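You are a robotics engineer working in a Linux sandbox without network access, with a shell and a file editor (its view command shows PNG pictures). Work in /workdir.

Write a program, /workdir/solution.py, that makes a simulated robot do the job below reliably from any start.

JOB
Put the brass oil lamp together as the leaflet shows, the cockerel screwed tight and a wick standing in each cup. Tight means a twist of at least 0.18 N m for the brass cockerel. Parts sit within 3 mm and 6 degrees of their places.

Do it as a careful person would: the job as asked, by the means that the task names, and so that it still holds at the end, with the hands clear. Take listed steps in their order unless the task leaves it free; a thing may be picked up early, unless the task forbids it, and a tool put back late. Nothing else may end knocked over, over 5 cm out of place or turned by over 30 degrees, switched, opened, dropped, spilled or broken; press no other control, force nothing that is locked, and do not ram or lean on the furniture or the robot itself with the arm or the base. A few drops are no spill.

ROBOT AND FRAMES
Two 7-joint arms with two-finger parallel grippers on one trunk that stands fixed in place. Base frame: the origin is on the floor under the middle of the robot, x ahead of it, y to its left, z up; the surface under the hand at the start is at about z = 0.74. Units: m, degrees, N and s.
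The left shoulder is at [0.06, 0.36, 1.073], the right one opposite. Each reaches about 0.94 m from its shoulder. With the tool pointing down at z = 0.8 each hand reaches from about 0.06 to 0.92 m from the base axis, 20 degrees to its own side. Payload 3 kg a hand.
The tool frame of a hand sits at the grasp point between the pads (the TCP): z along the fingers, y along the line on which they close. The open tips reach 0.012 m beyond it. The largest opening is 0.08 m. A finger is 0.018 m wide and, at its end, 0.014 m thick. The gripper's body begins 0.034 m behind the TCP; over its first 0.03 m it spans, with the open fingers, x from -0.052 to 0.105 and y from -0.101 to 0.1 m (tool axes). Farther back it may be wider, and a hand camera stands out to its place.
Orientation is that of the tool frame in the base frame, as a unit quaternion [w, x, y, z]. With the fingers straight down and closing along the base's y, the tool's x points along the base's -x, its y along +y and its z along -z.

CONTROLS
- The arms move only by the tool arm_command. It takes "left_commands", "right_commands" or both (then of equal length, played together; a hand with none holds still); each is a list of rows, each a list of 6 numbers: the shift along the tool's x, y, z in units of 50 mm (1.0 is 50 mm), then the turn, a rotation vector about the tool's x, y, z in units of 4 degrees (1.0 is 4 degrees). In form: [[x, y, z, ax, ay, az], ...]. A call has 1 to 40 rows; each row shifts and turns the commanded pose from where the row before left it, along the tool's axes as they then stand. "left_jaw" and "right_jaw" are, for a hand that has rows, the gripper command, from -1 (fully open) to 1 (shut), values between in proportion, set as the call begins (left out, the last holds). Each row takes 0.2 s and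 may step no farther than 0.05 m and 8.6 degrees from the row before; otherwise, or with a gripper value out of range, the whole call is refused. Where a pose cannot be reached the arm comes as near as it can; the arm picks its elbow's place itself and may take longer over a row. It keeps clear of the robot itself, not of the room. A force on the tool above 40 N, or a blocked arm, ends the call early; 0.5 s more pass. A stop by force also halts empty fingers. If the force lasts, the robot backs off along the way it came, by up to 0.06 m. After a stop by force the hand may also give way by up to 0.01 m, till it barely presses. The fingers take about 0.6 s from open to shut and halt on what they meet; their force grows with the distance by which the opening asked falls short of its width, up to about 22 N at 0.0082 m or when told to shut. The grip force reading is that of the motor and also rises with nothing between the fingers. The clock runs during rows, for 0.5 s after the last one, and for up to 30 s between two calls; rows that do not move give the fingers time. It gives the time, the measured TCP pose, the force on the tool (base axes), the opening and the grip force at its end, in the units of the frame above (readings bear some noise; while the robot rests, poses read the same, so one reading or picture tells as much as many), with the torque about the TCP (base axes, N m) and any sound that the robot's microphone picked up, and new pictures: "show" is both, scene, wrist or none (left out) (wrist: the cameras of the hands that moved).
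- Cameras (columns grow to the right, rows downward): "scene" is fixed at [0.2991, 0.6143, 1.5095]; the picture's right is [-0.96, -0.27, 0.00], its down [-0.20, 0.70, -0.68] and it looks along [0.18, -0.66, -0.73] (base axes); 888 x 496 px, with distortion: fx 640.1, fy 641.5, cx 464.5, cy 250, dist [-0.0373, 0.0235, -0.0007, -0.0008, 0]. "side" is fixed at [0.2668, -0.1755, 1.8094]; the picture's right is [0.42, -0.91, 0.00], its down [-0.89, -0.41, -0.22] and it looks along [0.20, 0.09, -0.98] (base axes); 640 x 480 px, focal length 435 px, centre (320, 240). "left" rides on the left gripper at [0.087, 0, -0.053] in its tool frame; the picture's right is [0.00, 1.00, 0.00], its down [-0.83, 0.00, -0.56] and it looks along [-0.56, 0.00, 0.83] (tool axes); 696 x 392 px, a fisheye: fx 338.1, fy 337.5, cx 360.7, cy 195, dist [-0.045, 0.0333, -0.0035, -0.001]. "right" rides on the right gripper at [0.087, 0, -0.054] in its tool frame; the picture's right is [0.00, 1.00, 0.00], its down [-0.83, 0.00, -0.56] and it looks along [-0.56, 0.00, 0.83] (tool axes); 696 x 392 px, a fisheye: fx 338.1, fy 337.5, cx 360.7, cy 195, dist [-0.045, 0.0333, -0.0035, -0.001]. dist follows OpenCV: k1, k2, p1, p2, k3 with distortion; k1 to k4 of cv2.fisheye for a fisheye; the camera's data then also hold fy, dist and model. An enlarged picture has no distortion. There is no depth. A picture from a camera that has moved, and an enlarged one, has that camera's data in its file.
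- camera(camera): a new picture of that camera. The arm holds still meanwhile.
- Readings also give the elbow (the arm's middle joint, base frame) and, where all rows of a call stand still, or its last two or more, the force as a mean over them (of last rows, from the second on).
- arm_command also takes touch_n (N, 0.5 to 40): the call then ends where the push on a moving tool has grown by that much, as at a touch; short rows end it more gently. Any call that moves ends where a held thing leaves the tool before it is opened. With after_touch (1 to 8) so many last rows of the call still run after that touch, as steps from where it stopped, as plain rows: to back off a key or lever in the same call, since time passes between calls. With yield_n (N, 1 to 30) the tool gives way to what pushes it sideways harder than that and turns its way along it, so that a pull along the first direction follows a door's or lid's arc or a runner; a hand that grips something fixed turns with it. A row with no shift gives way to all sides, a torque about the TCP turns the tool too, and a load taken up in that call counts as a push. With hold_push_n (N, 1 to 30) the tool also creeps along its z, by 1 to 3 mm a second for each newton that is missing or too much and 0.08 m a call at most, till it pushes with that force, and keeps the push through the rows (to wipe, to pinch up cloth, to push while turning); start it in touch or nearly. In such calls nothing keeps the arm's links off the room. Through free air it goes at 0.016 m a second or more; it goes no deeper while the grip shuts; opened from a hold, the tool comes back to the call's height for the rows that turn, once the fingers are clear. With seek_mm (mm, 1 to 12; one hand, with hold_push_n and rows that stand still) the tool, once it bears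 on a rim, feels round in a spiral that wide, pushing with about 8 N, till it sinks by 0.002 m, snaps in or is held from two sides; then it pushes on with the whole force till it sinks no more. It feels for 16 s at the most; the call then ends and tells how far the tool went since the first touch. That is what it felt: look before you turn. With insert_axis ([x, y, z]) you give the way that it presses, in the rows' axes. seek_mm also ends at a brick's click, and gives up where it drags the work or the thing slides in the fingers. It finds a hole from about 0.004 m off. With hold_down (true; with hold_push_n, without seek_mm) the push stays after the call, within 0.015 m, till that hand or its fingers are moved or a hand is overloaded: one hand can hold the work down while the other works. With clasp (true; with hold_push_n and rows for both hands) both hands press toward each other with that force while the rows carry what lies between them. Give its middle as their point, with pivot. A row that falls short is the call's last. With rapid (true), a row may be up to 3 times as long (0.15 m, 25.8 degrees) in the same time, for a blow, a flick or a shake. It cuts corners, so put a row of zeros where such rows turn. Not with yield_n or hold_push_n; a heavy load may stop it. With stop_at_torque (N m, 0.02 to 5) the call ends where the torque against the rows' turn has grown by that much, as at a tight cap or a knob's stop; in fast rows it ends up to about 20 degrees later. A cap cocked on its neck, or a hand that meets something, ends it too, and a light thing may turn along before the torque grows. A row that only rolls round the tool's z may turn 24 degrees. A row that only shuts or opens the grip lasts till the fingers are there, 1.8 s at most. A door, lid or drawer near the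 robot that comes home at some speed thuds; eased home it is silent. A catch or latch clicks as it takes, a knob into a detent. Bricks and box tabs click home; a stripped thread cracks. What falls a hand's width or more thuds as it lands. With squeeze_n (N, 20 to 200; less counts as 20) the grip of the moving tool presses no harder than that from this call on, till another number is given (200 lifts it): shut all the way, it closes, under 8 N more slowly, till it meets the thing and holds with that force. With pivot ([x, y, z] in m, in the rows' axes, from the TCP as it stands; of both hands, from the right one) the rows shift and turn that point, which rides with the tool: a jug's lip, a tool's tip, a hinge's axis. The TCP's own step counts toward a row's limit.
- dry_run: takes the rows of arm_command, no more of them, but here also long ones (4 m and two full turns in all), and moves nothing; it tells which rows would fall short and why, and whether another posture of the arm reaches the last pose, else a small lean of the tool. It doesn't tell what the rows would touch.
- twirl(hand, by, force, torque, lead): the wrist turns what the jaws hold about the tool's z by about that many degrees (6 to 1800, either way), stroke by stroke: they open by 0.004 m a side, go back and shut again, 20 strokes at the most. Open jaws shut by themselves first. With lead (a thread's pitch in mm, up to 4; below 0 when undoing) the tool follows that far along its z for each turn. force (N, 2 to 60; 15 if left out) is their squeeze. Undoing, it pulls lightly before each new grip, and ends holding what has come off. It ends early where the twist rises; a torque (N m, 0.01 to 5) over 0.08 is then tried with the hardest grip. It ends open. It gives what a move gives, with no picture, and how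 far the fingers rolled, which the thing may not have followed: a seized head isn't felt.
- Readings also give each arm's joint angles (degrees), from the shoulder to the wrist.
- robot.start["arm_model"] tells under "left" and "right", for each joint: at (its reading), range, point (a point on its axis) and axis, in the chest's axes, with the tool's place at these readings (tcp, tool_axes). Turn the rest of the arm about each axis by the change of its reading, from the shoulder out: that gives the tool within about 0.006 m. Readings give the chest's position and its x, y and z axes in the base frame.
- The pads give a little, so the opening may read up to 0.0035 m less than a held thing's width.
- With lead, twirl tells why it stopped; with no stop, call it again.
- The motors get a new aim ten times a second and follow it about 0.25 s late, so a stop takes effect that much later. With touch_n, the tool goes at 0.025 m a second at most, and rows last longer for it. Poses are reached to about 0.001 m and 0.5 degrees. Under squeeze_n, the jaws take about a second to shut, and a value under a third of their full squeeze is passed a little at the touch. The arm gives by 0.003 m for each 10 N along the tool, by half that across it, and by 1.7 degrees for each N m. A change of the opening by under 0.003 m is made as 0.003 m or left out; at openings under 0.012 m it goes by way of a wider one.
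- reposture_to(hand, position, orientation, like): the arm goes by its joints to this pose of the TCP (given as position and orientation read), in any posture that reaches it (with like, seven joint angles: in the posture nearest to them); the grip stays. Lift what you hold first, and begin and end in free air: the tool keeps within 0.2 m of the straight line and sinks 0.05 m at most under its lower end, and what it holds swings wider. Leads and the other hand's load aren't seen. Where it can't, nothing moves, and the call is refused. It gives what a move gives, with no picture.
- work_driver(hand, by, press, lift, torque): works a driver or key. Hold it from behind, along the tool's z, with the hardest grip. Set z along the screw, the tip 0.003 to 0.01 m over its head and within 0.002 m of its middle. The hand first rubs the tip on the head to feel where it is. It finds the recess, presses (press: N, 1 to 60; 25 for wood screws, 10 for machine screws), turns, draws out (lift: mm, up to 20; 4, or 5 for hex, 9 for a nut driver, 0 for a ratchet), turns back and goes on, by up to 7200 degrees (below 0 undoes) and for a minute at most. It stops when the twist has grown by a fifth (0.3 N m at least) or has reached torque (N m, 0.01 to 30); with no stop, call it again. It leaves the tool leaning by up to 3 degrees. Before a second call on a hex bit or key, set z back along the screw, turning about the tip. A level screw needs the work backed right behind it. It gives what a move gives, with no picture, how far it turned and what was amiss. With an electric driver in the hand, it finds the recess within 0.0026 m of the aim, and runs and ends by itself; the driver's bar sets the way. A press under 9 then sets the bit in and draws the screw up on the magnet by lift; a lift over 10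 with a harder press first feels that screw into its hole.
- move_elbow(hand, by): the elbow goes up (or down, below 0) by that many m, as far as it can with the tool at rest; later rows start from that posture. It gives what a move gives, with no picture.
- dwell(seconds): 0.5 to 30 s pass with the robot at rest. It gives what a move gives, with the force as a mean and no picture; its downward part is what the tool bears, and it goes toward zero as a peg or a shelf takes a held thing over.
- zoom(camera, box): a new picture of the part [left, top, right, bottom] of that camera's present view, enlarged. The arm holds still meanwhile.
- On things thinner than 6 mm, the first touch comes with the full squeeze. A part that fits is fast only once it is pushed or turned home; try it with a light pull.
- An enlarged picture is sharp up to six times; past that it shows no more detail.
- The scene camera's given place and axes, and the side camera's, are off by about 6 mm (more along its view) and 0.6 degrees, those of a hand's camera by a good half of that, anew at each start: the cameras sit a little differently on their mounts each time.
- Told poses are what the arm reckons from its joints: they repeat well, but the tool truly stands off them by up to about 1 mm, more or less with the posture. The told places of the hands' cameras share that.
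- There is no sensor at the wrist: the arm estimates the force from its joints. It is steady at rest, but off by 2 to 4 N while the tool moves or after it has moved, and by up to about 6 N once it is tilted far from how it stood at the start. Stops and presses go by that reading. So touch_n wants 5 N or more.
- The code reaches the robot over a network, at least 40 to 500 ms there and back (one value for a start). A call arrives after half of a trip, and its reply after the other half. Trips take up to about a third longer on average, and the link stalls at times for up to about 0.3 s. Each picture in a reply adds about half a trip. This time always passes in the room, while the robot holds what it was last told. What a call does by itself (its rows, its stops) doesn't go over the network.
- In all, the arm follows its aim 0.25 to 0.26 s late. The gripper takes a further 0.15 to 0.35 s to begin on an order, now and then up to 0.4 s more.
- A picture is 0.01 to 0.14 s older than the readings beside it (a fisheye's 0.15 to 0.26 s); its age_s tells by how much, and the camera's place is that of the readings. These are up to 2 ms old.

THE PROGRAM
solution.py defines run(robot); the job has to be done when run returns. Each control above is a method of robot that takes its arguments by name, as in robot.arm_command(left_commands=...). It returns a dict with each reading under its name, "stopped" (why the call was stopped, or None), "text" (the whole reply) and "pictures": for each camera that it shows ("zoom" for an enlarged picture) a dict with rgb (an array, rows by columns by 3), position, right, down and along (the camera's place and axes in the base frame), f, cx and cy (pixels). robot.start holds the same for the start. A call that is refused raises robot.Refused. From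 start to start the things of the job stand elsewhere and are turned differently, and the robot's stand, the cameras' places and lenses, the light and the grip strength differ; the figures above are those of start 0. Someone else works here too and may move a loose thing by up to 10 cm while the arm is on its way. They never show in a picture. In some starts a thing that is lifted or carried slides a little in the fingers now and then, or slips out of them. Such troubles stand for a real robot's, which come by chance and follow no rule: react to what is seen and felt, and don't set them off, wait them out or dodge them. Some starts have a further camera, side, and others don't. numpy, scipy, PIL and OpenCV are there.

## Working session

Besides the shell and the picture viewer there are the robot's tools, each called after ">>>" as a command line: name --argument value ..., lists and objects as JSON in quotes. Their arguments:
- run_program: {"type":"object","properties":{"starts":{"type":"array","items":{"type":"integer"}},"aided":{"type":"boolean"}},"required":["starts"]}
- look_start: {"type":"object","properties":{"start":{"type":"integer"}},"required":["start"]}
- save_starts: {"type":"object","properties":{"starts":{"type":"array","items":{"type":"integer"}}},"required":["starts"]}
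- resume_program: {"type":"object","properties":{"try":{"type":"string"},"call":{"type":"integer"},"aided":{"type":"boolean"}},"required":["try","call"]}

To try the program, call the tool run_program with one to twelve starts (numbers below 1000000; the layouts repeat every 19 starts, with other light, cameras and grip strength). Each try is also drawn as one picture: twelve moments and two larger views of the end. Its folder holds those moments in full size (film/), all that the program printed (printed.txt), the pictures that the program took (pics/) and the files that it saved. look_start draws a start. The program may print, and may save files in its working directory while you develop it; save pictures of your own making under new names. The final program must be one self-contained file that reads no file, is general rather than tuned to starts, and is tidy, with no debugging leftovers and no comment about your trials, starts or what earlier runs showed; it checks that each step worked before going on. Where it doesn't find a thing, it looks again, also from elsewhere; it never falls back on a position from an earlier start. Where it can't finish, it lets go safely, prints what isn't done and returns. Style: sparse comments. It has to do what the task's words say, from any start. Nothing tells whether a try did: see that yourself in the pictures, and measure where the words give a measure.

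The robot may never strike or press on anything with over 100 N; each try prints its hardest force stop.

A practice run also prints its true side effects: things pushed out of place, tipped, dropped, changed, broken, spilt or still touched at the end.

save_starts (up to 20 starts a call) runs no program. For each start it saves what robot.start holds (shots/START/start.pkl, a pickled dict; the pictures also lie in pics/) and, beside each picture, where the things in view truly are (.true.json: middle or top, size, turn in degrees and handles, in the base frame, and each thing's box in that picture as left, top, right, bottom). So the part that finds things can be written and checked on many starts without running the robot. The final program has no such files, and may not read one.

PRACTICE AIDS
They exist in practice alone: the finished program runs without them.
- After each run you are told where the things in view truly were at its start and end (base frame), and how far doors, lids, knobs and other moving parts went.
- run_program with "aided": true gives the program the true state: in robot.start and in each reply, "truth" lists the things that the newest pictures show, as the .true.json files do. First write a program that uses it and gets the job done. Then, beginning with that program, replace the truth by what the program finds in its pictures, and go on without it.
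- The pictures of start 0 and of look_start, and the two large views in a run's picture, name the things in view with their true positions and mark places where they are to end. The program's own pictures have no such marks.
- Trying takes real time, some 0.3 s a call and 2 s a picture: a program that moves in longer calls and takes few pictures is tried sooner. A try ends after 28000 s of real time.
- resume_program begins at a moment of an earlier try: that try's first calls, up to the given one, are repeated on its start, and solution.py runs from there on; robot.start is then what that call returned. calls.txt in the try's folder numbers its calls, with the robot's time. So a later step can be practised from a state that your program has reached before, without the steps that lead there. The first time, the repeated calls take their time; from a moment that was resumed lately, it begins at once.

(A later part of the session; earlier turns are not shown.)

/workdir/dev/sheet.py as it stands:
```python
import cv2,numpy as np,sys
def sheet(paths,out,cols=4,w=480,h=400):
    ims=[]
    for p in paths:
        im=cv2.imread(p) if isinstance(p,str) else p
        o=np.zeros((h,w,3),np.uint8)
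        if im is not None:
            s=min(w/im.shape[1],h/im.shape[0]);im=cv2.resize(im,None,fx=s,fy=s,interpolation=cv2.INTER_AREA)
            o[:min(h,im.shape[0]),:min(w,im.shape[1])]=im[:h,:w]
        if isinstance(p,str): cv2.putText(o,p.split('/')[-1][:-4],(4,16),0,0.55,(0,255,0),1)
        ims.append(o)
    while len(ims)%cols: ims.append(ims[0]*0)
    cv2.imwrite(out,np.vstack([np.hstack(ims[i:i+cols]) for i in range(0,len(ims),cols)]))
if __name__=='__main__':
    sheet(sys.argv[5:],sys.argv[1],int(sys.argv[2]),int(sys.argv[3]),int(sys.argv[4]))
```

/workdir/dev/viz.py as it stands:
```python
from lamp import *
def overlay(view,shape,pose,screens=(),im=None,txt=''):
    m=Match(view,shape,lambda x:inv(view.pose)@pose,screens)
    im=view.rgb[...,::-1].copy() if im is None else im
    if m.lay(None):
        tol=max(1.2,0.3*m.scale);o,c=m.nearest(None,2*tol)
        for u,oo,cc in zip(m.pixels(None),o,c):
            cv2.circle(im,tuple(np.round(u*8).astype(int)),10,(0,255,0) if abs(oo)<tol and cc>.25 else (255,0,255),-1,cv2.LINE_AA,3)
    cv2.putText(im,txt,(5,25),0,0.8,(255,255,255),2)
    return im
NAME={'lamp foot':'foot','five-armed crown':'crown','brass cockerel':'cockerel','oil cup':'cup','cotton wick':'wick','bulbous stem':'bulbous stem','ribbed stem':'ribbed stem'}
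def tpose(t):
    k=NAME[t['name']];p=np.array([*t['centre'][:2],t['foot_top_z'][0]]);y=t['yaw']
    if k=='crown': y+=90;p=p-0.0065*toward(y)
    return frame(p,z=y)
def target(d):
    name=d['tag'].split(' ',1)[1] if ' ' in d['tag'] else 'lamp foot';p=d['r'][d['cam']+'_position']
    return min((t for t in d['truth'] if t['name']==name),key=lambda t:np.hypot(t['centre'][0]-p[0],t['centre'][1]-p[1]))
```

>>> run_program --starts '[38,39,40,41,42,43,44,45,46,47,48,49]' --aided true

```text
start 38: the program ran to its end; ended at 906 s after 580 calls; force stops 0; side effects: none; picture: runs/015_start38/film.png
truly, at the start (base frame, m): lamp foot middle [0.524, -0.005, 0.831], turned 175.0 degrees; bulbous stem middle [0.392, 0.044, 0.768], turned 140.0 degrees; five-armed crown middle [0.599, 0.192, 0.751], turned 74.0 degrees; ribbed stem middle [0.366, -0.02, 0.761], turned 21.0 degrees; oil cup middle [0.659, -0.188, 0.751], turned 59.0 degrees; cotton wick middle [0.626, -0.089, 0.757], turned -165.0 degrees; oil cup middle [0.349, -0.237, 0.751], turned 101.0 degrees; cotton wick middle [0.427, -0.231, 0.757], turned 33.0 degrees; oil cup middle [0.358, -0.107, 0.751], turned 69.0 degrees; cotton wick middle [0.544, -0.3, 0.757], turned 96.0 degrees; oil cup middle [0.574, -0.167, 0.751], turned 7.0 degrees; cotton wick middle [0.463, -0.113, 0.757], turned -157.0 degrees; oil cup middle [0.53, -0.242, 0.751], turned 3.0 degrees; cotton wick middle [0.588, -0.243, 0.757], turned 151.0 degrees; brass cockerel middle [0.305, 0.11, 0.774], turned -74.0 degrees; fudge middle [0.541, -0.439, 0.758], turned -6.0 degrees
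truly, at the end (base frame, m): lamp foot middle [0.524, -0.005, 0.831], turned 175.0 degrees; bulbous stem middle [0.524, -0.005, 0.818], turned -53.0 degrees; five-armed crown middle [0.519, -0.001, 0.857], turned 52.0 degrees; ribbed stem middle [0.286, 0.084, 0.753], turned -98.0 degrees; oil cup middle [0.659, -0.188, 0.751], turned 59.0 degrees; cotton wick middle [0.626, -0.089, 0.757], turned -165.0 degrees; oil cup middle [0.349, -0.237, 0.751], turned 101.0 degrees; cotton wick middle [0.427, -0.231, 0.757], turned 33.0 degrees; oil cup middle [0.361, 0.03, 0.751], turned 151.0 degrees; cotton wick middle [0.544, -0.3, 0.757], turned 96.0 degrees; oil cup middle [0.574, -0.167, 0.751], turned 7.0 degrees; cotton wick middle [0.463, -0.113, 0.757], turned -157.0 degrees; oil cup middle [0.53, -0.242, 0.751], turned 3.0 degrees; cotton wick middle [0.588, -0.243, 0.757], turned 151.0 degrees; brass cockerel middle [0.305, 0.112, 0.774], turned -75.0 degrees; sieve disc middle [0.405, 0.465, 0.752], turned 90.0 degrees
Setback: dev drop bulbous stem.
Setback: dev drop ribbed stem.
Setback: stopped in row 5 (left hand): the held thing left the tool; the commanded pose is now the measured one.
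Setback: no ribbed stem is in sight.
Setback: no ribbed stem is in sight.
Setback: no ribbed stem is in sight.
Setback: no ribbed stem is in sight.
Setback: no ribbed stem is in sight.
Setback: no ribbed stem is in sight.
^^^^^^^^^^^^^^^^^^^^^^^^^^^^
SystemError: too many setbacks

FAILED 580 calls 905.9 s

start 39: the program ran to its end; ended at 873 s after 506 calls; force stops 0; side effects: lamp bird on the floor; picture: runs/015_start39/film.png
truly, at the start (base frame, m): lamp foot middle [0.568, 0.042, 0.831], turned 91.0 degrees; bulbous stem middle [0.445, 0.175, 0.768], turned 83.0 degrees; five-armed crown middle [0.615, 0.241, 0.751], turned -103.0 degrees; ribbed stem middle [0.431, 0.113, 0.761], turned -114.0 degrees; oil cup middle [0.407, -0.24, 0.751], turned -71.0 degrees; cotton wick middle [0.407, -0.119, 0.757], turned 57.0 degrees; oil cup middle [0.411, -0.048, 0.751], turned -82.0 degrees; cotton wick middle [0.386, 0.005, 0.757], turned -5.0 degrees; oil cup middle [0.694, -0.263, 0.751], turned 13.0 degrees; cotton wick middle [0.676, -0.079, 0.757], turned 78.0 degrees; oil cup middle [0.541, -0.176, 0.751], turned -23.0 degrees; cotton wick middle [0.664, 0.002, 0.757], turned 11.0 degrees; oil cup middle [0.641, -0.182, 0.751], turned 148.0 degrees; cotton wick middle [0.61, -0.25, 0.757], turned 101.0 degrees; brass cockerel middle [0.343, 0.233, 0.774], turned -19.0 degrees; fudge middle [0.591, -0.389, 0.758], turned -6.0 degrees
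truly, at the end (base frame, m): lamp foot middle [0.568, 0.042, 0.831], turned 91.0 degrees; bulbous stem middle [0.568, 0.042, 0.818], turned 80.0 degrees; five-armed crown middle [0.574, 0.043, 0.857], turned -79.0 degrees; ribbed stem middle [0.569, 0.043, 0.889], turned -133.0 degrees; oil cup middle [0.407, -0.24, 0.751], turned -71.0 degrees; cotton wick middle [0.407, -0.119, 0.757], turned 57.0 degrees; oil cup middle [0.411, -0.048, 0.751], turned -82.0 degrees; cotton wick middle [0.386, 0.005, 0.757], turned -5.0 degrees; oil cup middle [0.694, -0.263, 0.751], turned 13.0 degrees; cotton wick middle [0.676, -0.079, 0.757], turned 78.0 degrees; oil cup middle [0.541, -0.176, 0.751], turned -23.0 degrees; cotton wick middle [0.419, 0.031, 0.757], turned 115.0 degrees; oil cup middle [0.641, -0.182, 0.751], turned 148.0 degrees; cotton wick middle [0.61, -0.25, 0.757], turned 101.0 degrees; brass cockerel middle [-0.368, 0.246, 0.01], turned -140.0 degrees; oil cake middle [0.468, -0.461, 0.762], turned -90.0 degrees
Setback: dev drop cockerel.
Setback: no cockerel is in sight.
Setback: no cockerel is in sight.
Setback: no cockerel is in sight.
Setback: no cockerel is in sight.
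Setback: no cockerel is in sight.
Setback: no cockerel is in sight.
Setback: no cockerel is in sight.
^^^^^^^^^^^^^^^^^^^^^^^^^^^^
SystemError: too many setbacks

FAILED 506 calls 873.2 s

start 40: the program ran to its end; ended at 1306 s after 736 calls; force stops 0; side effects: none; picture: runs/015_start40/film.png
truly, at the start (base frame, m): lamp foot middle [0.678, 0.056, 0.831], turned -35.0 degrees; bulbous stem middle [0.493, 0.037, 0.768], turned 99.0 degrees; five-armed crown middle [0.716, 0.294, 0.751], turned -89.0 degrees; ribbed stem middle [0.396, 0.022, 0.761], turned 63.0 degrees; oil cup middle [0.411, 0.195, 0.751], turned -113.0 degrees; cotton wick middle [0.734, -0.204, 0.757], turned -163.0 degrees; oil cup middle [0.62, -0.261, 0.751], turned -56.0 degrees; cotton wick middle [0.772, -0.204, 0.757], turned -85.0 degrees; oil cup middle [0.391, -0.143, 0.751], turned 143.0 degrees; cotton wick middle [0.455, -0.215, 0.757], turned -146.0 degrees; oil cup middle [0.415, -0.066, 0.751], turned -135.0 degrees; cotton wick middle [0.639, -0.187, 0.757], turned 87.0 degrees; oil cup middle [0.592, -0.13, 0.751], turned -80.0 degrees; cotton wick middle [0.782, -0.279, 0.757], turned -103.0 degrees; brass cockerel middle [0.476, 0.115, 0.774], turned -145.0 degrees; biscuit middle [0.559, -0.389, 0.756], turned -90.0 degrees
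truly, at the end (base frame, m): lamp foot middle [0.678, 0.056, 0.831], turned -35.0 degrees; bulbous stem middle [0.678, 0.055, 0.818], turned 105.0 degrees; five-armed crown middle [0.683, 0.052, 0.857], turned -125.0 degrees; ribbed stem middle [0.678, 0.055, 0.889], turned 84.0 degrees; oil cup middle [0.611, 0.054, 0.856], turned -22.0 degrees; cotton wick middle [0.73, 0.096, 0.873], turned 66.0 degrees; oil cup middle [0.733, 0.018, 0.856], turned -88.0 degrees; cotton wick middle [0.659, -0.009, 0.873], turned -11.0 degrees; oil cup middle [0.73, 0.096, 0.856], turned 105.0 degrees; cotton wick middle [0.732, 0.017, 0.873], turned -137.0 degrees; oil cup middle [0.659, -0.009, 0.856], turned -106.0 degrees; cotton wick middle [0.611, 0.054, 0.873], turned 118.0 degrees; oil cup middle [0.656, 0.118, 0.856], turned -59.0 degrees; cotton wick middle [0.657, 0.118, 0.873], turned 65.0 degrees; brass cockerel middle [0.678, 0.056, 0.944], turned -44.0 degrees; oil cake middle [0.518, -0.461, 0.762], turned -90.0 degrees
Setback: dev drop cup.
Setback: dev drop cup.
Setback: the left arm fell short.
Setback: the left arm fell short.
Setback: dev drop wick.
Setback: dev drop wick.
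DONE 736 calls 1305.6 s

start 41: the program ran to its end; ended at 873 s after 484 calls; force stops 0; side effects: lamp bird on the floor; picture: runs/015_start41/film.png
truly, at the start (base frame, m): lamp foot middle [0.438, -0.034, 0.831], turned -5.0 degrees; bulbous stem middle [0.49, -0.22, 0.768], turned -86.0 degrees; five-armed crown middle [0.629, 0.17, 0.751], turned -102.0 degrees; ribbed stem middle [0.356, 0.14, 0.761], turned 49.0 degrees; oil cup middle [0.696, 0.015, 0.751], turned 160.0 degrees; cotton wick middle [0.407, -0.31, 0.757], turned 163.0 degrees; oil cup middle [0.593, -0.244, 0.751], turned 84.0 degrees; cotton wick middle [0.554, -0.005, 0.757], turned 28.0 degrees; oil cup middle [0.628, -0.038, 0.751], turned 92.0 degrees; cotton wick middle [0.678, -0.131, 0.757], turned 148.0 degrees; oil cup middle [0.561, -0.129, 0.751], turned -144.0 degrees; cotton wick middle [0.512, -0.292, 0.757], turned 5.0 degrees; oil cup middle [0.35, -0.165, 0.751], turned 57.0 degrees; cotton wick middle [0.656, -0.233, 0.757], turned -28.0 degrees; brass cockerel middle [0.435, 0.162, 0.774], turned -164.0 degrees; biscuit middle [0.509, -0.439, 0.756], turned -90.0 degrees
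truly, at the end (base frame, m): lamp foot middle [0.438, -0.034, 0.831], turned -5.0 degrees; bulbous stem middle [0.438, -0.033, 0.818], turned -71.0 degrees; five-armed crown middle [0.444, -0.034, 0.857], turned -91.0 degrees; ribbed stem middle [0.438, -0.034, 0.889], turned 79.0 degrees; oil cup middle [0.696, 0.015, 0.751], turned 160.0 degrees; cotton wick middle [0.407, -0.31, 0.757], turned 163.0 degrees; oil cup middle [0.593, -0.244, 0.751], turned 84.0 degrees; cotton wick middle [0.554, -0.005, 0.757], turned 28.0 degrees; oil cup middle [0.628, -0.038, 0.751], turned 92.0 degrees; cotton wick middle [0.678, -0.131, 0.757], turned 148.0 degrees; oil cup middle [0.561, -0.129, 0.751], turned -144.0 degrees; cotton wick middle [0.512, -0.292, 0.757], turned 5.0 degrees; oil cup middle [0.35, -0.165, 0.751], turned 57.0 degrees; cotton wick middle [0.656, -0.233, 0.757], turned -28.0 degrees; brass cockerel middle [0.08, 0.254, 0.01], turned 47.0 degrees; sieve disc middle [0.455, 0.465, 0.752], turned 90.0 degrees
Setback: dev drop cockerel.
Setback: no cockerel is in sight.
Setback: no cockerel is in sight.
Setback: no cockerel is in sight.
Setback: no cockerel is in sight.
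Setback: no cockerel is in sight.
Setback: no cockerel is in sight.
Setback: no cockerel is in sight.
^^^^^^^^^^^^^^^^^^^^^^^^^^^^
SystemError: too many setbacks

FAILED 484 calls 872.8 s

start 42: the program ran to its end; ended at 1377 s after 796 calls; force stops 0; side effects: lamp bird was dropped, not set down; lamp cup1 was dropped, not set down; lamp cup0 was dropped, not set down; lamp vase was dropped, not set down; picture: runs/015_start42/film.png
truly, at the start (base frame, m): lamp foot middle [0.709, 0.117, 0.831], turned 174.0 degrees; bulbous stem middle [0.48, 0.38, 0.768], turned -83.0 degrees; five-armed crown middle [0.718, 0.354, 0.751], turned 8.0 degrees; ribbed stem middle [0.407, 0.144, 0.761], turned -157.0 degrees; oil cup middle [0.545, -0.077, 0.751], turned 88.0 degrees; cotton wick middle [0.584, 0.021, 0.757], turned -129.0 degrees; oil cup middle [0.413, -0.171, 0.751], turned 7.0 degrees; cotton wick middle [0.52, 0.01, 0.757], turned 89.0 degrees; oil cup middle [0.552, 0.11, 0.751], turned -5.0 degrees; cotton wick middle [0.453, -0.026, 0.757], turned -18.0 degrees; oil cup middle [0.471, 0.074, 0.751], turned 153.0 degrees; cotton wick middle [0.706, -0.1, 0.757], turned 2.0 degrees; oil cup middle [0.628, -0.113, 0.751], turned 164.0 degrees; cotton wick middle [0.697, -0.054, 0.757], turned -29.0 degrees; brass cockerel middle [0.5, 0.258, 0.774], turned 37.0 degrees; pittu tube middle [0.685, 0.53, 0.802], turned 90.0 degrees
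truly, at the end (base frame, m): lamp foot middle [0.707, 0.116, 0.831], turned 172.0 degrees; bulbous stem middle [0.707, 0.116, 0.818], turned -117.0 degrees; five-armed crown middle [0.706, 0.122, 0.857], turned 3.0 degrees; ribbed stem middle [0.707, 0.116, 0.889], turned -150.0 degrees; oil cup middle [0.768, 0.139, 0.856], turned 127.0 degrees; cotton wick middle [0.768, 0.139, 0.873], turned 177.0 degrees; oil cup middle [0.703, 0.181, 0.856], turned 11.0 degrees; cotton wick middle [0.748, 0.065, 0.873], turned 100.0 degrees; oil cup middle [0.643, 0.133, 0.856], turned 9.0 degrees; cotton wick middle [0.703, 0.182, 0.873], turned -1.0 degrees; oil cup middle [0.671, 0.061, 0.856], turned 104.0 degrees; cotton wick middle [0.671, 0.061, 0.873], turned 18.0 degrees; oil cup middle [0.748, 0.065, 0.856], turned -97.0 degrees; cotton wick middle [0.644, 0.134, 0.873], turned -42.0 degrees; brass cockerel middle [0.707, 0.116, 0.944], turned 149.0 degrees; red box left front ear middle [0.457, -0.463, 0.741], turned to -0.0 degrees (shut 90.0, open 0.0)
truly, parts that move: red box left front ear turns from 90 (shut) to 0 (open) degrees: -0 at the start, -0 to -0 on the way, -0 at the end; red box inner wall turns from 90 (shut) to 0 (open) degrees: 0 at the start, 0 to 0 on the way, 0 at the end
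Setback: dev drop bulbous stem.
Setback: dev drop cockerel.
Setback: dev drop cup.
Setback: dev drop cup.
Setback: dev drop cup.
Setback: dev drop wick.
Setback: the fingers did not close on the wick.
DONE 796 calls 1376.6 s

start 43: the program ran to its end; ended at 1159 s after 583 calls; force stops 0; side effects: none; picture: runs/015_start43/film.png
truly, at the start (base frame, m): lamp foot middle [0.569, 0.098, 0.831], turned 88.0 degrees; bulbous stem middle [0.363, 0.355, 0.768], turned 88.0 degrees; five-armed crown middle [0.517, 0.307, 0.751], turned -170.0 degrees; ribbed stem middle [0.392, 0.114, 0.761], turned 136.0 degrees; oil cup middle [0.394, -0.22, 0.751], turned -114.0 degrees; cotton wick middle [0.449, 0.041, 0.757], turned -101.0 degrees; oil cup middle [0.76, -0.15, 0.751], turned -103.0 degrees; cotton wick middle [0.687, -0.087, 0.757], turned -18.0 degrees; oil cup middle [0.648, -0.236, 0.751], turned 137.0 degrees; cotton wick middle [0.343, -0.034, 0.757], turned 143.0 degrees; oil cup middle [0.516, -0.166, 0.751], turned -174.0 degrees; cotton wick middle [0.698, -0.17, 0.757], turned -116.0 degrees; oil cup middle [0.414, -0.079, 0.751], turned 81.0 degrees; cotton wick middle [0.577, -0.137, 0.757], turned -86.0 degrees; brass cockerel middle [0.439, 0.176, 0.774], turned -77.0 degrees; pittu tube middle [0.635, 0.48, 0.802], turned 90.0 degrees
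truly, at the end (base frame, m): lamp foot middle [0.569, 0.098, 0.831], turned 88.0 degrees; bulbous stem middle [0.569, 0.098, 0.818], turned 174.0 degrees; five-armed crown middle [0.572, 0.093, 0.857], turned -149.0 degrees; ribbed stem middle [0.569, 0.098, 0.889], turned 177.0 degrees; oil cup middle [0.394, -0.22, 0.751], turned -114.0 degrees; cotton wick middle [0.449, 0.041, 0.757], turned -101.0 degrees; oil cup middle [0.76, -0.15, 0.751], turned -103.0 degrees; cotton wick middle [0.687, -0.087, 0.757], turned -18.0 degrees; oil cup middle [0.648, -0.236, 0.751], turned 137.0 degrees; cotton wick middle [0.343, -0.034, 0.757], turned 143.0 degrees; oil cup middle [0.516, -0.166, 0.751], turned -174.0 degrees; cotton wick middle [0.698, -0.17, 0.757], turned -116.0 degrees; oil cup middle [0.414, -0.079, 0.751], turned 81.0 degrees; cotton wick middle [0.577, -0.137, 0.757], turned -86.0 degrees; brass cockerel middle [0.427, 0.219, 0.761], turned -78.0 degrees; red box left front ear middle [0.407, -0.513, 0.741], turned to -0.0 degrees (shut 90.0, open 0.0)
truly, parts that move: red box left front ear turns from 90 (shut) to 0 (open) degrees: -0 at the start, -0 to -0 on the way, -0 at the end
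Setback: dev drop bulbous stem.
Setback: dev drop cockerel.
Setback: no cockerel is in sight.
Setback: no cockerel is in sight.
Setback: no cockerel is in sight.
Setback: no cockerel is in sight.
Setback: no cockerel is in sight.
Setback: no cockerel is in sight.
Setback: no cockerel is in sight.
^^^^^^^^^^^^^^^^^^^^^^^^^^^^
SystemError: too many setbacks

FAILED 583 calls 1157.9 s

start 44: the program ran to its end; ended at 1477 s after 722 calls; force stops 0; side effects: none; picture: runs/015_start44/film.png
truly, at the start (base frame, m): lamp foot middle [0.556, 0.042, 0.831], turned 92.0 degrees; bulbous stem middle [0.416, 0.198, 0.768], turned -128.0 degrees; five-armed crown middle [0.642, 0.279, 0.751], turned -4.0 degrees; ribbed stem middle [0.402, -0.101, 0.761], turned 62.0 degrees; oil cup middle [0.594, -0.083, 0.751], turned 58.0 degrees; cotton wick middle [0.71, -0.083, 0.757], turned -72.0 degrees; oil cup middle [0.632, 0.154, 0.751], turned 89.0 degrees; cotton wick middle [0.347, -0.276, 0.757], turned -101.0 degrees; oil cup middle [0.419, -0.253, 0.751], turned -116.0 degrees; cotton wick middle [0.704, -0.252, 0.757], turned 70.0 degrees; oil cup middle [0.507, -0.157, 0.751], turned 156.0 degrees; cotton wick middle [0.653, -0.119, 0.757], turned -20.0 degrees; oil cup middle [0.631, -0.213, 0.751], turned 63.0 degrees; cotton wick middle [0.719, 0.11, 0.757], turned 135.0 degrees; brass cockerel middle [0.359, 0.32, 0.774], turned 69.0 degrees; biscuit middle [0.509, -0.389, 0.756], turned -90.0 degrees
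truly, at the end (base frame, m): lamp foot middle [0.556, 0.042, 0.831], turned 92.0 degrees; bulbous stem middle [0.556, 0.042, 0.818], turned -131.0 degrees; five-armed crown middle [0.556, 0.049, 0.857], turned -6.0 degrees; ribbed stem middle [0.555, 0.042, 0.889], turned -42.0 degrees; oil cup middle [0.594, -0.083, 0.751], turned 58.0 degrees; cotton wick middle [0.71, -0.083, 0.757], turned -72.0 degrees; oil cup middle [0.632, 0.154, 0.751], turned 89.0 degrees; cotton wick middle [0.347, -0.276, 0.757], turned -101.0 degrees; oil cup middle [0.426, -0.093, 0.753], turned 90.0 degrees; cotton wick middle [0.704, -0.252, 0.757], turned 70.0 degrees; oil cup middle [0.507, -0.157, 0.751], turned 156.0 degrees; cotton wick middle [0.653, -0.119, 0.757], turned -20.0 degrees; oil cup middle [0.631, -0.213, 0.751], turned 63.0 degrees; cotton wick middle [0.391, 0.001, 0.757], turned -134.0 degrees; brass cockerel middle [0.418, -0.048, 0.75], turned 61.0 degrees; biscuit middle [0.509, -0.389, 0.756], turned -90.0 degrees
Setback: dev drop ribbed stem.
Setback: dev drop cockerel.
Setback: no cockerel is in sight.
Setback: the cup is not where it was seen.
Setback: the cup is not where it was seen.
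Setback: the cup is not where it was seen.
Setback: the cup is not where it was seen.
Setback: the cup is not where it was seen.
Setback: the left arm fell short.
^^^^^^^^^^^^^^^^^^^^^^^^^^^^
SystemError: too many setbacks

FAILED 722 calls 1476.7 s

start 45: the program ran to its end; ended at 852 s after 457 calls; force stops 0; side effects: none; picture: runs/015_start45/film.png
truly, at the start (base frame, m): lamp foot middle [0.662, -0.006, 0.831], turned 95.0 degrees; bulbous stem middle [0.569, -0.159, 0.768], turned -127.0 degrees; five-armed crown middle [0.685, 0.219, 0.751], turned 164.0 degrees; ribbed stem middle [0.541, -0.086, 0.761], turned 81.0 degrees; oil cup middle [0.803, -0.034, 0.751], turned -177.0 degrees; cotton wick middle [0.685, -0.214, 0.757], turned -88.0 degrees; oil cup middle [0.697, -0.136, 0.751], turned 169.0 degrees; cotton wick middle [0.54, -0.03, 0.757], turned 119.0 degrees; oil cup middle [0.781, 0.071, 0.751], turned -143.0 degrees; cotton wick middle [0.753, -0.125, 0.757], turned -15.0 degrees; oil cup middle [0.457, -0.29, 0.751], turned -114.0 degrees; cotton wick middle [0.447, -0.125, 0.757], turned -84.0 degrees; oil cup middle [0.715, -0.299, 0.751], turned 150.0 degrees; cotton wick middle [0.438, -0.175, 0.757], turned 112.0 degrees; brass cockerel middle [0.448, -0.022, 0.774], turned -35.0 degrees; biscuit middle [0.609, -0.439, 0.756], turned -90.0 degrees
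truly, at the end (base frame, m): lamp foot middle [0.631, 0.029, 0.831], turned 95.0 degrees; bulbous stem middle [0.599, -0.046, 0.762], turned 113.0 degrees; five-armed crown middle [0.685, 0.219, 0.751], turned 164.0 degrees; ribbed stem middle [0.541, -0.086, 0.761], turned 81.0 degrees; oil cup middle [0.803, -0.034, 0.751], turned -177.0 degrees; cotton wick middle [0.685, -0.214, 0.757], turned -88.0 degrees; oil cup middle [0.697, -0.136, 0.751], turned 169.0 degrees; cotton wick middle [0.54, -0.03, 0.757], turned 119.0 degrees; oil cup middle [0.781, 0.071, 0.751], turned -143.0 degrees; cotton wick middle [0.753, -0.125, 0.757], turned -15.0 degrees; oil cup middle [0.457, -0.29, 0.751], turned -114.0 degrees; cotton wick middle [0.447, -0.125, 0.757], turned -84.0 degrees; oil cup middle [0.715, -0.299, 0.751], turned 150.0 degrees; cotton wick middle [0.438, -0.175, 0.757], turned 112.0 degrees; brass cockerel middle [0.448, -0.022, 0.774], turned -35.0 degrees; oil cake middle [0.568, -0.511, 0.762], turned -90.0 degrees
Setback: stopped in row 4 (left hand): the held thing left the tool; the commanded pose is now the measured one.
Setback: dev drop bulbous stem.
Setback: no bulbous stem is in sight.
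Setback: no bulbous stem is in sight.
Setback: no bulbous stem is in sight.
Setback: no bulbous stem is in sight.
Setback: no bulbous stem is in sight.
Setback: no bulbous stem is in sight.
^^^^^^^^^^^^^^^^^^^^^^^^^^^^
SystemError: too many setbacks

FAILED 457 calls 851.4 s

start 46: the program ran to its end; ended at 757 s after 404 calls; force stops 4, the hardest at 40 N; side effects: steamer cap2 was pushed out of place; picture: runs/015_start46/film.png
truly, at the start (base frame, m): lamp foot middle [0.682, -0.021, 0.831], turned 6.0 degrees; bulbous stem middle [0.476, 0.209, 0.768], turned 32.0 degrees; five-armed crown middle [0.667, 0.198, 0.751], turned 34.0 degrees; ribbed stem middle [0.461, -0.054, 0.761], turned -97.0 degrees; oil cup middle [0.532, -0.092, 0.751], turned 60.0 degrees; cotton wick middle [0.631, -0.125, 0.757], turned -83.0 degrees; oil cup middle [0.631, -0.185, 0.751], turned 110.0 degrees; cotton wick middle [0.708, -0.319, 0.757], turned -7.0 degrees; oil cup middle [0.431, 0.1, 0.751], turned -153.0 degrees; cotton wick middle [0.554, -0.34, 0.757], turned 177.0 degrees; oil cup middle [0.546, -0.013, 0.751], turned 174.0 degrees; cotton wick middle [0.687, -0.139, 0.757], turned 76.0 degrees; oil cup middle [0.785, -0.222, 0.751], turned -168.0 degrees; cotton wick middle [0.398, -0.314, 0.757], turned 42.0 degrees; brass cockerel middle [0.414, 0.322, 0.774], turned 18.0 degrees; biscuit middle [0.559, -0.439, 0.756], turned -90.0 degrees
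truly, at the end (base frame, m): lamp foot middle [0.682, -0.021, 0.831], turned 6.0 degrees; bulbous stem middle [0.682, -0.02, 0.818], turned 51.0 degrees; five-armed crown middle [0.681, -0.015, 0.857], turned 18.0 degrees; ribbed stem middle [0.682, -0.021, 0.889], turned -75.0 degrees; oil cup middle [0.532, -0.092, 0.751], turned 60.0 degrees; cotton wick middle [0.631, -0.125, 0.757], turned -83.0 degrees; oil cup middle [0.631, -0.185, 0.751], turned 110.0 degrees; cotton wick middle [0.708, -0.319, 0.757], turned -7.0 degrees; oil cup middle [0.431, 0.1, 0.751], turned -153.0 degrees; cotton wick middle [0.554, -0.34, 0.757], turned 177.0 degrees; oil cup middle [0.546, -0.013, 0.751], turned 174.0 degrees; cotton wick middle [0.687, -0.139, 0.757], turned 76.0 degrees; oil cup middle [0.785, -0.222, 0.751], turned -168.0 degrees; cotton wick middle [0.398, -0.314, 0.757], turned 42.0 degrees; brass cockerel middle [0.591, 0.418, 0.75], turned 123.0 degrees; sieve disc middle [0.505, 0.465, 0.752], turned 90.0 degrees
Setback: dev drop bulbous stem.
Setback: dev drop cockerel.
Setback: stopped in row 2 (left hand): the force on the tool passed its limit at 40 N (the readings are from after the stop); the commanded pose is now the measured one.
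Setback: no hand can bring the cockerel to its place.
Setback: stopped in row 2 (left hand): the force on the tool passed its limit at 40 N (the readings are from after the stop); the commanded pose is now the measured one.
Setback: no hand can bring the cockerel to its place.
Setback: stopped in row 2 (left hand): the force on the tool passed its limit at 40 N (the readings are from after the stop); the commanded pose is now the measured one.
Setback: no hand can bring the cockerel to its place.
Setback: stopped in row 2 (left hand): the force on the tool passed its limit at 40 N (the readings are from after the stop); the commanded pose is now the measured one.
^^^^^^^^^^^^^^^^^^^^^^^^^^^^
SystemError: too many setbacks

FAILED 404 calls 756.7 s

start 47: the program ran to its end; ended at 1558 s after 992 calls; force stops 0; side effects: lamp cup0 on the floor; lamp vase was dropped, not set down; lamp bird was dropped, not set down; lamp crown was dropped, not set down; lamp cup0 was dropped, not set down; picture: runs/015_start47/film.png
truly, at the start (base frame, m): lamp foot middle [0.752, 0.021, 0.831], turned 170.0 degrees; bulbous stem middle [0.666, 0.156, 0.768], turned -8.0 degrees; five-armed crown middle [0.765, 0.306, 0.751], turned -179.0 degrees; ribbed stem middle [0.495, 0.28, 0.761], turned 159.0 degrees; oil cup middle [0.63, 0.239, 0.751], turned -172.0 degrees; cotton wick middle [0.693, -0.102, 0.757], turned -173.0 degrees; oil cup middle [0.783, -0.112, 0.751], turned 149.0 degrees; cotton wick middle [0.539, -0.047, 0.757], turned 167.0 degrees; oil cup middle [0.474, 0.156, 0.751], turned -49.0 degrees; cotton wick middle [0.751, -0.197, 0.757], turned -131.0 degrees; oil cup middle [0.469, 0.067, 0.751], turned -114.0 degrees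; cotton wick middle [0.76, 0.194, 0.757], turned 47.0 degrees; oil cup middle [0.511, -0.116, 0.751], turned 169.0 degrees; cotton wick middle [0.572, -0.21, 0.757], turned 93.0 degrees; brass cockerel middle [0.638, 0.338, 0.774], turned 0.0 degrees; biscuit middle [0.609, -0.339, 0.756], turned -90.0 degrees
truly, at the end (base frame, m): lamp foot middle [0.661, 0.029, 0.831], turned 169.0 degrees; bulbous stem middle [0.662, 0.03, 0.818], turned -128.0 degrees; five-armed crown middle [0.659, 0.023, 0.857], turned 163.0 degrees; ribbed stem middle [0.661, 0.03, 0.889], turned 150.0 degrees; oil cup middle [0.597, -0.014, 0.011], turned -37.0 degrees; cotton wick middle [0.693, -0.102, 0.757], turned -173.0 degrees; oil cup middle [0.595, 0.029, 0.856], turned 106.0 degrees; cotton wick middle [0.539, -0.047, 0.757], turned 167.0 degrees; oil cup middle [0.643, -0.033, 0.856], turned -65.0 degrees; cotton wick middle [0.751, -0.197, 0.757], turned -131.0 degrees; oil cup middle [0.713, 0.07, 0.856], turned 159.0 degrees; cotton wick middle [0.76, 0.194, 0.757], turned 47.0 degrees; oil cup middle [0.639, 0.091, 0.856], turned -172.0 degrees; cotton wick middle [0.572, -0.21, 0.757], turned 93.0 degrees; brass cockerel middle [0.661, 0.03, 0.944], turned -72.0 degrees; red box left front ear middle [0.507, -0.513, 0.741], turned to -0.0 degrees (shut 90.0, open 0.0)
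truly, parts that move: red box left front ear turns from 90 (shut) to 0 (open) degrees: -0 at the start, -0 to -0 on the way, -0 at the end
Setback: dev drop bulbous stem.
Setback: dev drop crown.
Setback: dev drop cockerel.
Setback: dev drop cup.
Setback: no cup is in sight.
Setback: no cup is in sight.
Setback: no cup is in sight.
Setback: no cup is in sight.
Setback: no cup is in sight.
Setback: no cup is in sight.
Setback: no cup is in sight.
^^^^^^^^^^^^^^^^^^^^^^^^^^^^
SystemError: too many setbacks

FAILED 992 calls 1558.1 s

start 48: the program ran to its end; ended at 885 s after 564 calls; force stops 1, the hardest at 40 N; side effects: lamp bird on the floor; picture: runs/015_start48/film.png
truly, at the start (base frame, m): lamp foot middle [0.637, 0.024, 0.831], turned 87.0 degrees; bulbous stem middle [0.497, -0.093, 0.768], turned 149.0 degrees; five-armed crown middle [0.673, 0.238, 0.751], turned -27.0 degrees; ribbed stem middle [0.532, 0.238, 0.761], turned -150.0 degrees; oil cup middle [0.506, -0.25, 0.751], turned -150.0 degrees; cotton wick middle [0.773, -0.156, 0.757], turned -160.0 degrees; oil cup middle [0.446, 0.069, 0.751], turned -62.0 degrees; cotton wick middle [0.495, -0.182, 0.757], turned -115.0 degrees; oil cup middle [0.833, 0.007, 0.751], turned 4.0 degrees; cotton wick middle [0.516, 0.006, 0.757], turned -164.0 degrees; oil cup middle [0.839, -0.075, 0.751], turned 144.0 degrees; cotton wick middle [0.798, 0.06, 0.757], turned 44.0 degrees; oil cup middle [0.623, -0.095, 0.751], turned 160.0 degrees; cotton wick middle [0.563, -0.212, 0.757], turned -98.0 degrees; brass cockerel middle [0.472, 0.378, 0.774], turned 156.0 degrees; biscuit middle [0.609, -0.389, 0.756], turned -90.0 degrees
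truly, at the end (base frame, m): lamp foot middle [0.602, 0.027, 0.831], turned 87.0 degrees; bulbous stem middle [0.603, 0.027, 0.818], turned 161.0 degrees; five-armed crown middle [0.603, 0.033, 0.857], turned -6.0 degrees; ribbed stem middle [0.602, 0.027, 0.889], turned 60.0 degrees; oil cup middle [0.506, -0.25, 0.751], turned -150.0 degrees; cotton wick middle [0.773, -0.156, 0.757], turned -160.0 degrees; oil cup middle [0.446, 0.069, 0.751], turned -62.0 degrees; cotton wick middle [0.495, -0.182, 0.757], turned -115.0 degrees; oil cup middle [0.451, 0.002, 0.751], turned 19.0 degrees; cotton wick middle [0.516, 0.006, 0.757], turned -164.0 degrees; oil cup middle [0.839, -0.075, 0.751], turned 144.0 degrees; cotton wick middle [0.798, 0.06, 0.757], turned 44.0 degrees; oil cup middle [0.623, -0.095, 0.751], turned 160.0 degrees; cotton wick middle [0.563, -0.212, 0.757], turned -98.0 degrees; brass cockerel middle [0.24, 0.397, 0.01], turned -125.0 degrees; red box left front ear middle [0.507, -0.563, 0.741], turned to -0.0 degrees (shut 90.0, open 0.0)
truly, parts that move: red box left front ear turns from 90 (shut) to 0 (open) degrees: -0 at the start, -0 to -0 on the way, -0 at the end
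Setback: dev drop ribbed stem.
Setback: stopped in row 3 (left hand): the force on the tool passed its limit at 40 N (the readings are from after the stop); the commanded pose is now the measured one.
Setback: dev drop cockerel.
Setback: no cockerel is in sight.
Setback: no cockerel is in sight.
Setback: no cockerel is in sight.
Setback: no cockerel is in sight.
Setback: no cockerel is in sight.
Setback: no cockerel is in sight.
^^^^^^^^^^^^^^^^^^^^^^^^^^^^
SystemError: too many setbacks

FAILED 564 calls 884.5 s

start 49: the program ran to its end; ended at 1383 s after 847 calls; force stops 0; side effects: lamp vase was dropped, not set down; lamp cup4 was dropped, not set down; lamp bird was dropped, not set down; picture: runs/015_start49/film.png
truly, at the start (base frame, m): lamp foot middle [0.639, 0.124, 0.831], turned 88.0 degrees; bulbous stem middle [0.572, -0.013, 0.768], turned -17.0 degrees; five-armed crown middle [0.606, 0.32, 0.751], turned -167.0 degrees; ribbed stem middle [0.481, 0.188, 0.761], turned -163.0 degrees; oil cup middle [0.701, -0.016, 0.751], turned -167.0 degrees; cotton wick middle [0.704, -0.186, 0.757], turned -64.0 degrees; oil cup middle [0.513, 0.085, 0.751], turned 67.0 degrees; cotton wick middle [0.441, -0.009, 0.757], turned -96.0 degrees; oil cup middle [0.772, -0.167, 0.751], turned -104.0 degrees; cotton wick middle [0.681, -0.069, 0.757], turned 162.0 degrees; oil cup middle [0.778, 0.044, 0.751], turned -168.0 degrees; cotton wick middle [0.62, -0.22, 0.757], turned 0.0 degrees; oil cup middle [0.606, -0.118, 0.751], turned -65.0 degrees; cotton wick middle [0.806, -0.071, 0.757], turned 13.0 degrees; brass cockerel middle [0.764, 0.168, 0.774], turned 82.0 degrees; pittu tube middle [0.735, 0.48, 0.802], turned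 90.0 degrees
truly, at the end (base frame, m): lamp foot middle [0.571, 0.117, 0.831], turned 90.0 degrees; bulbous stem middle [0.571, 0.117, 0.818], turned -68.0 degrees; five-armed crown middle [0.576, 0.113, 0.857], turned -126.0 degrees; ribbed stem middle [0.571, 0.117, 0.889], turned 173.0 degrees; oil cup middle [0.505, 0.117, 0.856], turned 118.0 degrees; cotton wick middle [0.624, 0.078, 0.873], turned 111.0 degrees; oil cup middle [0.624, 0.155, 0.856], turned -36.0 degrees; cotton wick middle [0.623, 0.154, 0.873], turned -71.0 degrees; oil cup middle [0.551, 0.054, 0.856], turned -17.0 degrees; cotton wick middle [0.551, 0.055, 0.873], turned -172.0 degrees; oil cup middle [0.623, 0.078, 0.856], turned -84.0 degrees; cotton wick middle [0.551, 0.18, 0.873], turned 0.0 degrees; oil cup middle [0.551, 0.181, 0.856], turned -106.0 degrees; cotton wick middle [0.504, 0.118, 0.873], turned -31.0 degrees; brass cockerel middle [0.571, 0.117, 0.944], turned 139.0 degrees; red box left front ear middle [0.507, -0.513, 0.741], turned to -0.0 degrees (shut 90.0, open 0.0)
truly, parts that move: red box left front ear turns from 90 (shut) to 0 (open) degrees: -0 at the start, -0 to -0 on the way, -0 at the end
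Setback: dev drop bulbous stem.
Setback: dev drop cockerel.
Setback: dev drop cup.
Setback: dev drop wick.
DONE 847 calls 1382.8 s
```

```bash
cd /workdir; grep -h -B6 -m2 "SETBACK stopped in row 2" runs/015_start46/log.txt | cut -c1-250; echo; grep -h -B8 -A2 "SETBACK stopped in row 3" runs/015_start48/log.txt | cut -c1-250; echo; grep -h -B4 "fell short" runs/015_start40/log.txt runs/015_start44/log.txt | cut -c1-250
```

```text
[216 370s] draw_out left (0.590 0.420 0.757 y-268 t25) (-200.3 0.4 0.0)
[219 382s]    fit cockerel/102 s=0.58 d(0.2 -0.3) turn -0.1 err(-0.4 1.3 12.0) tilt102 1.5s
[219 382s]    fit cockerel s=0.23 d(-8.7 -3.2) turn -12.8 err(-9.4 -1.6 12.0) tilt102 1.4s
[219 382s]    fit cockerel/102 s=0.37 d(-0.0 -0.1) turn -0.7 err(-0.7 1.6 12.0) tilt102 1.5s
[219 382s]    close_look -> cockerel r0.012 from 0.52/102 (0.590,0.420) 0.58/102 err(-0.4 1.3 12.0) tilt102 4.4s
[220 388s]    arm left {} [0.5908, 0.4514, 0.8394] F [-1.2, 0.9, 0.4] Mz 0.03 gap 0.0797 the force on the tool passed its limit a  
[220 388s] SETBACK stopped in row 2 (left hand): the force on the tool passed its limit at 40 N (the readings are from after the stop); the commanded pose is now the measured one
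--
[268 473s] draw_out left (0.590 0.420 0.757 y-268 t25) (-200.5 0.4 0.0)
[271 486s]    fit cockerel/102 s=0.56 d(0.3 -0.4) turn -0.1 err(-0.3 1.2 12.0) tilt102 1.6s
[271 486s]    fit cockerel s=0.23 d(12.0 -9.5) turn -1.8 err(11.4 -7.9 12.0) tilt102 1.5s
[271 486s]    fit cockerel/102 s=0.32 d(-0.2 0.5) turn -2.0 err(-0.8 2.1 12.0) tilt102 1.5s
[271 486s]    close_look -> cockerel r0.012 from 0.51/102 (0.590,0.420) 0.56/102 err(-0.3 1.2 12.0) tilt102 4.6s
[272 492s]    arm left {} [0.5912, 0.4513, 0.8384] F [-0.6, 0.3, -0.8] Mz -0.03 gap 0.0797 the force on the tool passed its limit a  
[272 492s] SETBACK stopped in row 2 (left hand): the force on the tool passed its limit at 40 N (the readings are from after the stop); the commanded pose is now the measured one

[186 296s]    elbow left [0.2148, 0.3271, 1.358] 
[188 298s]    fit lamp s=0.70 d(2.9 0.5) turn 0.0 err(0.4 0.3 0.0) tilt0 0.9s
[188 298s]    find_loose -> missing [] wic:1.11(0.493,-0.183) wic:1.10(0.773,-0.158) cup:1.09(0.504,-0.250) cup:1.08(0.444,0.069) wic:1.08(0.561,-0.213) cup:1.07(0.450,0.002) rib:1.07(0.448,-0.090) wic:1.03(0.798,0.060) wic:1.03(0.514,0.005) cup:1.02
[188 298s]    best_way -> 1.2 0.0s
[190 298s] take ribbed stem left ease 1.20 (0.448 -0.090 0.773 y-90 t-0) -> place 3 (0.602 0.027 0.901 y-78 t-0)
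[193 304s]    fit ribbed stem s=0.88 d(1.8 -0.5) turn 0.0 err(0.2 -0.3 0.0) tilt0 0.1s
[193 304s]    close_look -> ribbed stem r0.012 from 1.07/0 (0.448,-0.090) 0.88/0 err(0.2 -0.3 0.0) tilt0 0.1s
[194 306s]    arm left {} [0.451, -0.092, 0.7949] F [0.0, 1.0, 2.7] Mz 0.1 gap 0.0441 the force on the tool passed its limit a  
[194 306s] SETBACK stopped in row 3 (left hand): the force on the tool passed its limit at 40 N (the readings are from after the stop); the commanded pose is now the measured one
[198 313s]    TRUTH new ribbed stem [0.506, -0.143, 0.761] tilt 0 [0.74, 0.782]
[211 330s]    elbow left [0.221, 0.333, 1.356] 

[360 686s]    grasp -> gap 0.0424 off(0.1 0.3 -0.1) grip 30.7 0.1s
[363 695s]    elbow left [0.008, 0.3773, 1.395] 
[365 699s]    TRUTH new oil cup [0.414, 0.036, 0.848] tilt 96 [0.819, 0.878]
[365 699s]    load cup True took d(-0.3 -0.2 -0.4) sw 0.0 err(-7.8 7.6 29.9) tilt96 | s=0.84 d(-0.3 -0.2 -0.4) sw 0.0 | s=0.94 d(0.2 -0.3 -0.3) sw 1.3
[366 701s] SETBACK the left arm fell short
[371 709s]    elbow left [0.066, 0.4359, 1.3911] 
[373 711s]    TRUTH new oil cup [0.427, 0.045, 0.847] tilt 96 [0.818, 0.877]
[373 711s]    load cup True took d(-0.3 0.0 -0.5) sw 0.0 err(-5.6 8.3 29.9) tilt96 | s=0.69 d(-0.3 0.0 -0.5) sw 0.0 | s=0.95 d(0.5 -0.2 -0.5) sw 1.4
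[374 713s] SETBACK the left arm fell short
--
[641 1297s]    way_aside -> cockerel [ 0.417 -0.047] None 1.3s
[641 1297s]    way_aside -> cup [ 0.427 -0.089] (np.float64(0.69), array([0.39, 0.12])) 0.3s
[644 1305s] take cup left ease 0.69 (0.424 -0.097 0.763 y-106 t48) -> place None (0.390 0.120 0.762 y-75 t4)
[646 1312s]    elbow left [0.14, 0.105, 1.2611] 
[647 1313s] SETBACK the left arm fell short
```

```bash
cd /workdir; for f in runs/01[1-5]_start*/log.txt; do awk -v f=${f#runs/} '/\] take /{t=$4" "$5} /arm (left|right).*(measured one|left the tool)/{a=$0} /SETBACK.*held thing left/{print substr(f,1,11), t, substr(a,index(a,"}")+2,26), $7}' $f; done
```

```text
011_start15 crown left [0.8143, 0.411, 1.0744] F  11
011_start7/ bulbous stem [0.5684, -0.1568, 0.8989]  4
013_start11 crown left [0.5782, 0.279, 0.8604] F  4
013_start11 wick left [0.6113, -0.1603, 1.0694]  6
013_start17 crown left [0.6588, 0.1262, 0.8596] F 4
013_start17 crown left [0.6617, 0.1245, 0.8607] F 4
014_start11 cockerel left [0.4497, -0.0901, 0.8896]  4
014_start21 crown left [0.7106, 0.294, 0.8597] F  4
014_start21 cup right [0.3904, -0.1701, 0.8549]  4
014_start22 wick left [0.4203, -0.2877, 1.0641]  5
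014_start33 cup left [0.3887, 0.0387, 0.8549] F 4
014_start7/ wick right [0.7224, -0.1556, 0.8608]  4
015_start38 ribbed stem [0.2808, -0.0816, 0.9031]  5
015_start45 bulbous stem [0.5683, -0.1577, 0.8942]  4
```

```bash
cd /workdir; for s in 38 45 43 44; do echo == $s; grep -E "TRUTH new|close_look" runs/015_start$s/log.txt | grep -v "r0.012" | tail -n 60 | grep -A7 -m1 -E "TRUTH new (rib.*0.286|bulb.*0.599|brass.*0.427|brass.*0.418)" | cut -c1-170; done; python3 dev/show.py 015_start46 219:cock 015_start43 $(grep -m1 -E "close_look.*cockerel r0.02" runs/015_start43/log.txt | sed 's/^\[\([0-9]*\).*/\1/') 015_start44 $(grep -m1 -E "close_look.*cockerel r0.02" runs/015_start44/log.txt | sed 's/^\[\([0-9]*\).*/\1/')
```

```text
== 38
[232 386s]    TRUTH new ribbed stem [0.286, 0.084, 0.753] tilt 90 [0.736, 0.769]
[258 424s]    close_look -> ribbed stem r0.02 from 0.37/0 (0.278,0.083) None err(-8.1 -1.4 4.0) tilt90 1.4s
[261 430s]    close_look -> ribbed stem r0.02 from 0.37/0 (0.278,0.083) None err(-8.1 -1.4 4.0) tilt90 1.5s
[264 437s]    close_look -> ribbed stem r0.02 from 0.37/0 (0.278,0.083) None err(-8.1 -1.4 4.0) tilt90 1.4s
[549 856s]    close_look -> ribbed stem r0.02 from 0.37/0 (0.349,-0.209) None err(62.7 -292.8 4.0) tilt90 1.4s
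[553 863s]    close_look -> ribbed stem r0.02 from 0.37/0 (0.349,-0.209) None err(62.7 -292.8 4.0) tilt90 1.4s
[557 872s]    close_look -> ribbed stem r0.02 from 0.37/0 (0.349,-0.209) None err(62.7 -292.8 4.0) tilt90 1.5s
== 45
[103 186s]    TRUTH new bulbous stem [0.599, -0.046, 0.762] tilt 109 [0.727, 0.797]
[127 226s]    close_look -> bulbous stem r0.02 from 0.60/72 (0.594,-0.048) None err(-4.6 -1.8 13.0) tilt109 3.2s
[130 233s]    close_look -> bulbous stem r0.02 from 0.60/72 (0.594,-0.048) None err(-4.6 -1.8 13.0) tilt109 3.2s
[134 244s]    close_look -> bulbous stem r0.02 from 0.60/72 (0.594,-0.048) None err(-4.6 -1.8 13.0) tilt109 3.1s
[160 298s]    close_look -> bulbous stem r0.02 from 0.59/72 (0.595,-0.048) None err(-4.4 -2.3 13.0) tilt109 2.9s
[163 306s]    close_look -> bulbous stem r0.02 from 0.59/72 (0.595,-0.048) None err(-4.4 -2.3 13.0) tilt109 3.0s
[167 316s]    close_look -> bulbous stem r0.02 from 0.59/72 (0.595,-0.048) None err(-4.4 -2.3 13.0) tilt109 2.8s
[193 368s]    close_look -> bulbous stem r0.02 from 0.39/72 (0.595,-0.047) None err(-4.2 -0.7 13.0) tilt109 3.0s
== 43
[183 306s]    TRUTH new brass cockerel [0.427, 0.219, 0.761] tilt 79 [0.731, 0.79]
[208 351s]    close_look -> cockerel r0.02 from 0.60/102 (0.428,0.216) None err(0.6 -2.7 9.0) tilt79 4.6s
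[211 361s]    close_look -> cockerel r0.02 from 0.60/102 (0.428,0.216) None err(0.6 -2.7 9.0) tilt79 4.3s
[214 372s]    close_look -> cockerel r0.02 from 0.60/102 (0.428,0.216) None err(0.6 -2.7 9.0) tilt79 4.3s
[218 384s]    close_look -> cockerel r0.02 from 0.36/0 (0.616,-0.206) None err(189.2 -424.6 9.0) tilt79 4.8s
[221 394s]    close_look -> cockerel r0.02 from 0.36/0 (0.616,-0.206) None err(189.2 -424.6 9.0) tilt79 4.5s
[224 405s]    close_look -> cockerel r0.02 from 0.36/0 (0.616,-0.206) None err(189.2 -424.6 9.0) tilt79 4.6s
[249 461s]    close_look -> cockerel r0.02 from 0.50/102 (0.427,0.216) None err(0.3 -2.9 9.0) tilt79 4.4s
== 44
[259 479s]    TRUTH new brass cockerel [0.418, -0.048, 0.75] tilt 102 [0.728, 0.773]
[278 514s]    close_look -> cup r0.02 from 1.07/0 (0.418,-0.060) None err(-8.4 32.7 4.0) tilt14 1.5s
[282 522s]    close_look -> cup r0.02 from 1.07/0 (0.418,-0.060) None err(-8.4 32.7 4.0) tilt14 1.4s
[286 532s]    close_look -> cup r0.02 from 1.07/0 (0.418,-0.060) None err(-8.4 32.7 4.0) tilt14 1.4s
[298 564s]    close_look -> cockerel r0.02 from 0.76/102 (0.425,-0.078) None err(7.0 -29.9 12.0) tilt102 4.7s
[302 576s]    close_look -> cockerel r0.02 from 0.76/102 (0.425,-0.078) None err(7.0 -29.9 12.0) tilt102 5.2s
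[306 590s]    close_look -> cockerel r0.02 from 0.76/102 (0.425,-0.078) None err(7.0 -29.9 12.0) tilt102 5.2s
[310 599s]    close_look -> cup r0.02 from 0.67/44 (0.425,-0.093) None err(-0.5 0.4 4.0) tilt14 1.4s
```

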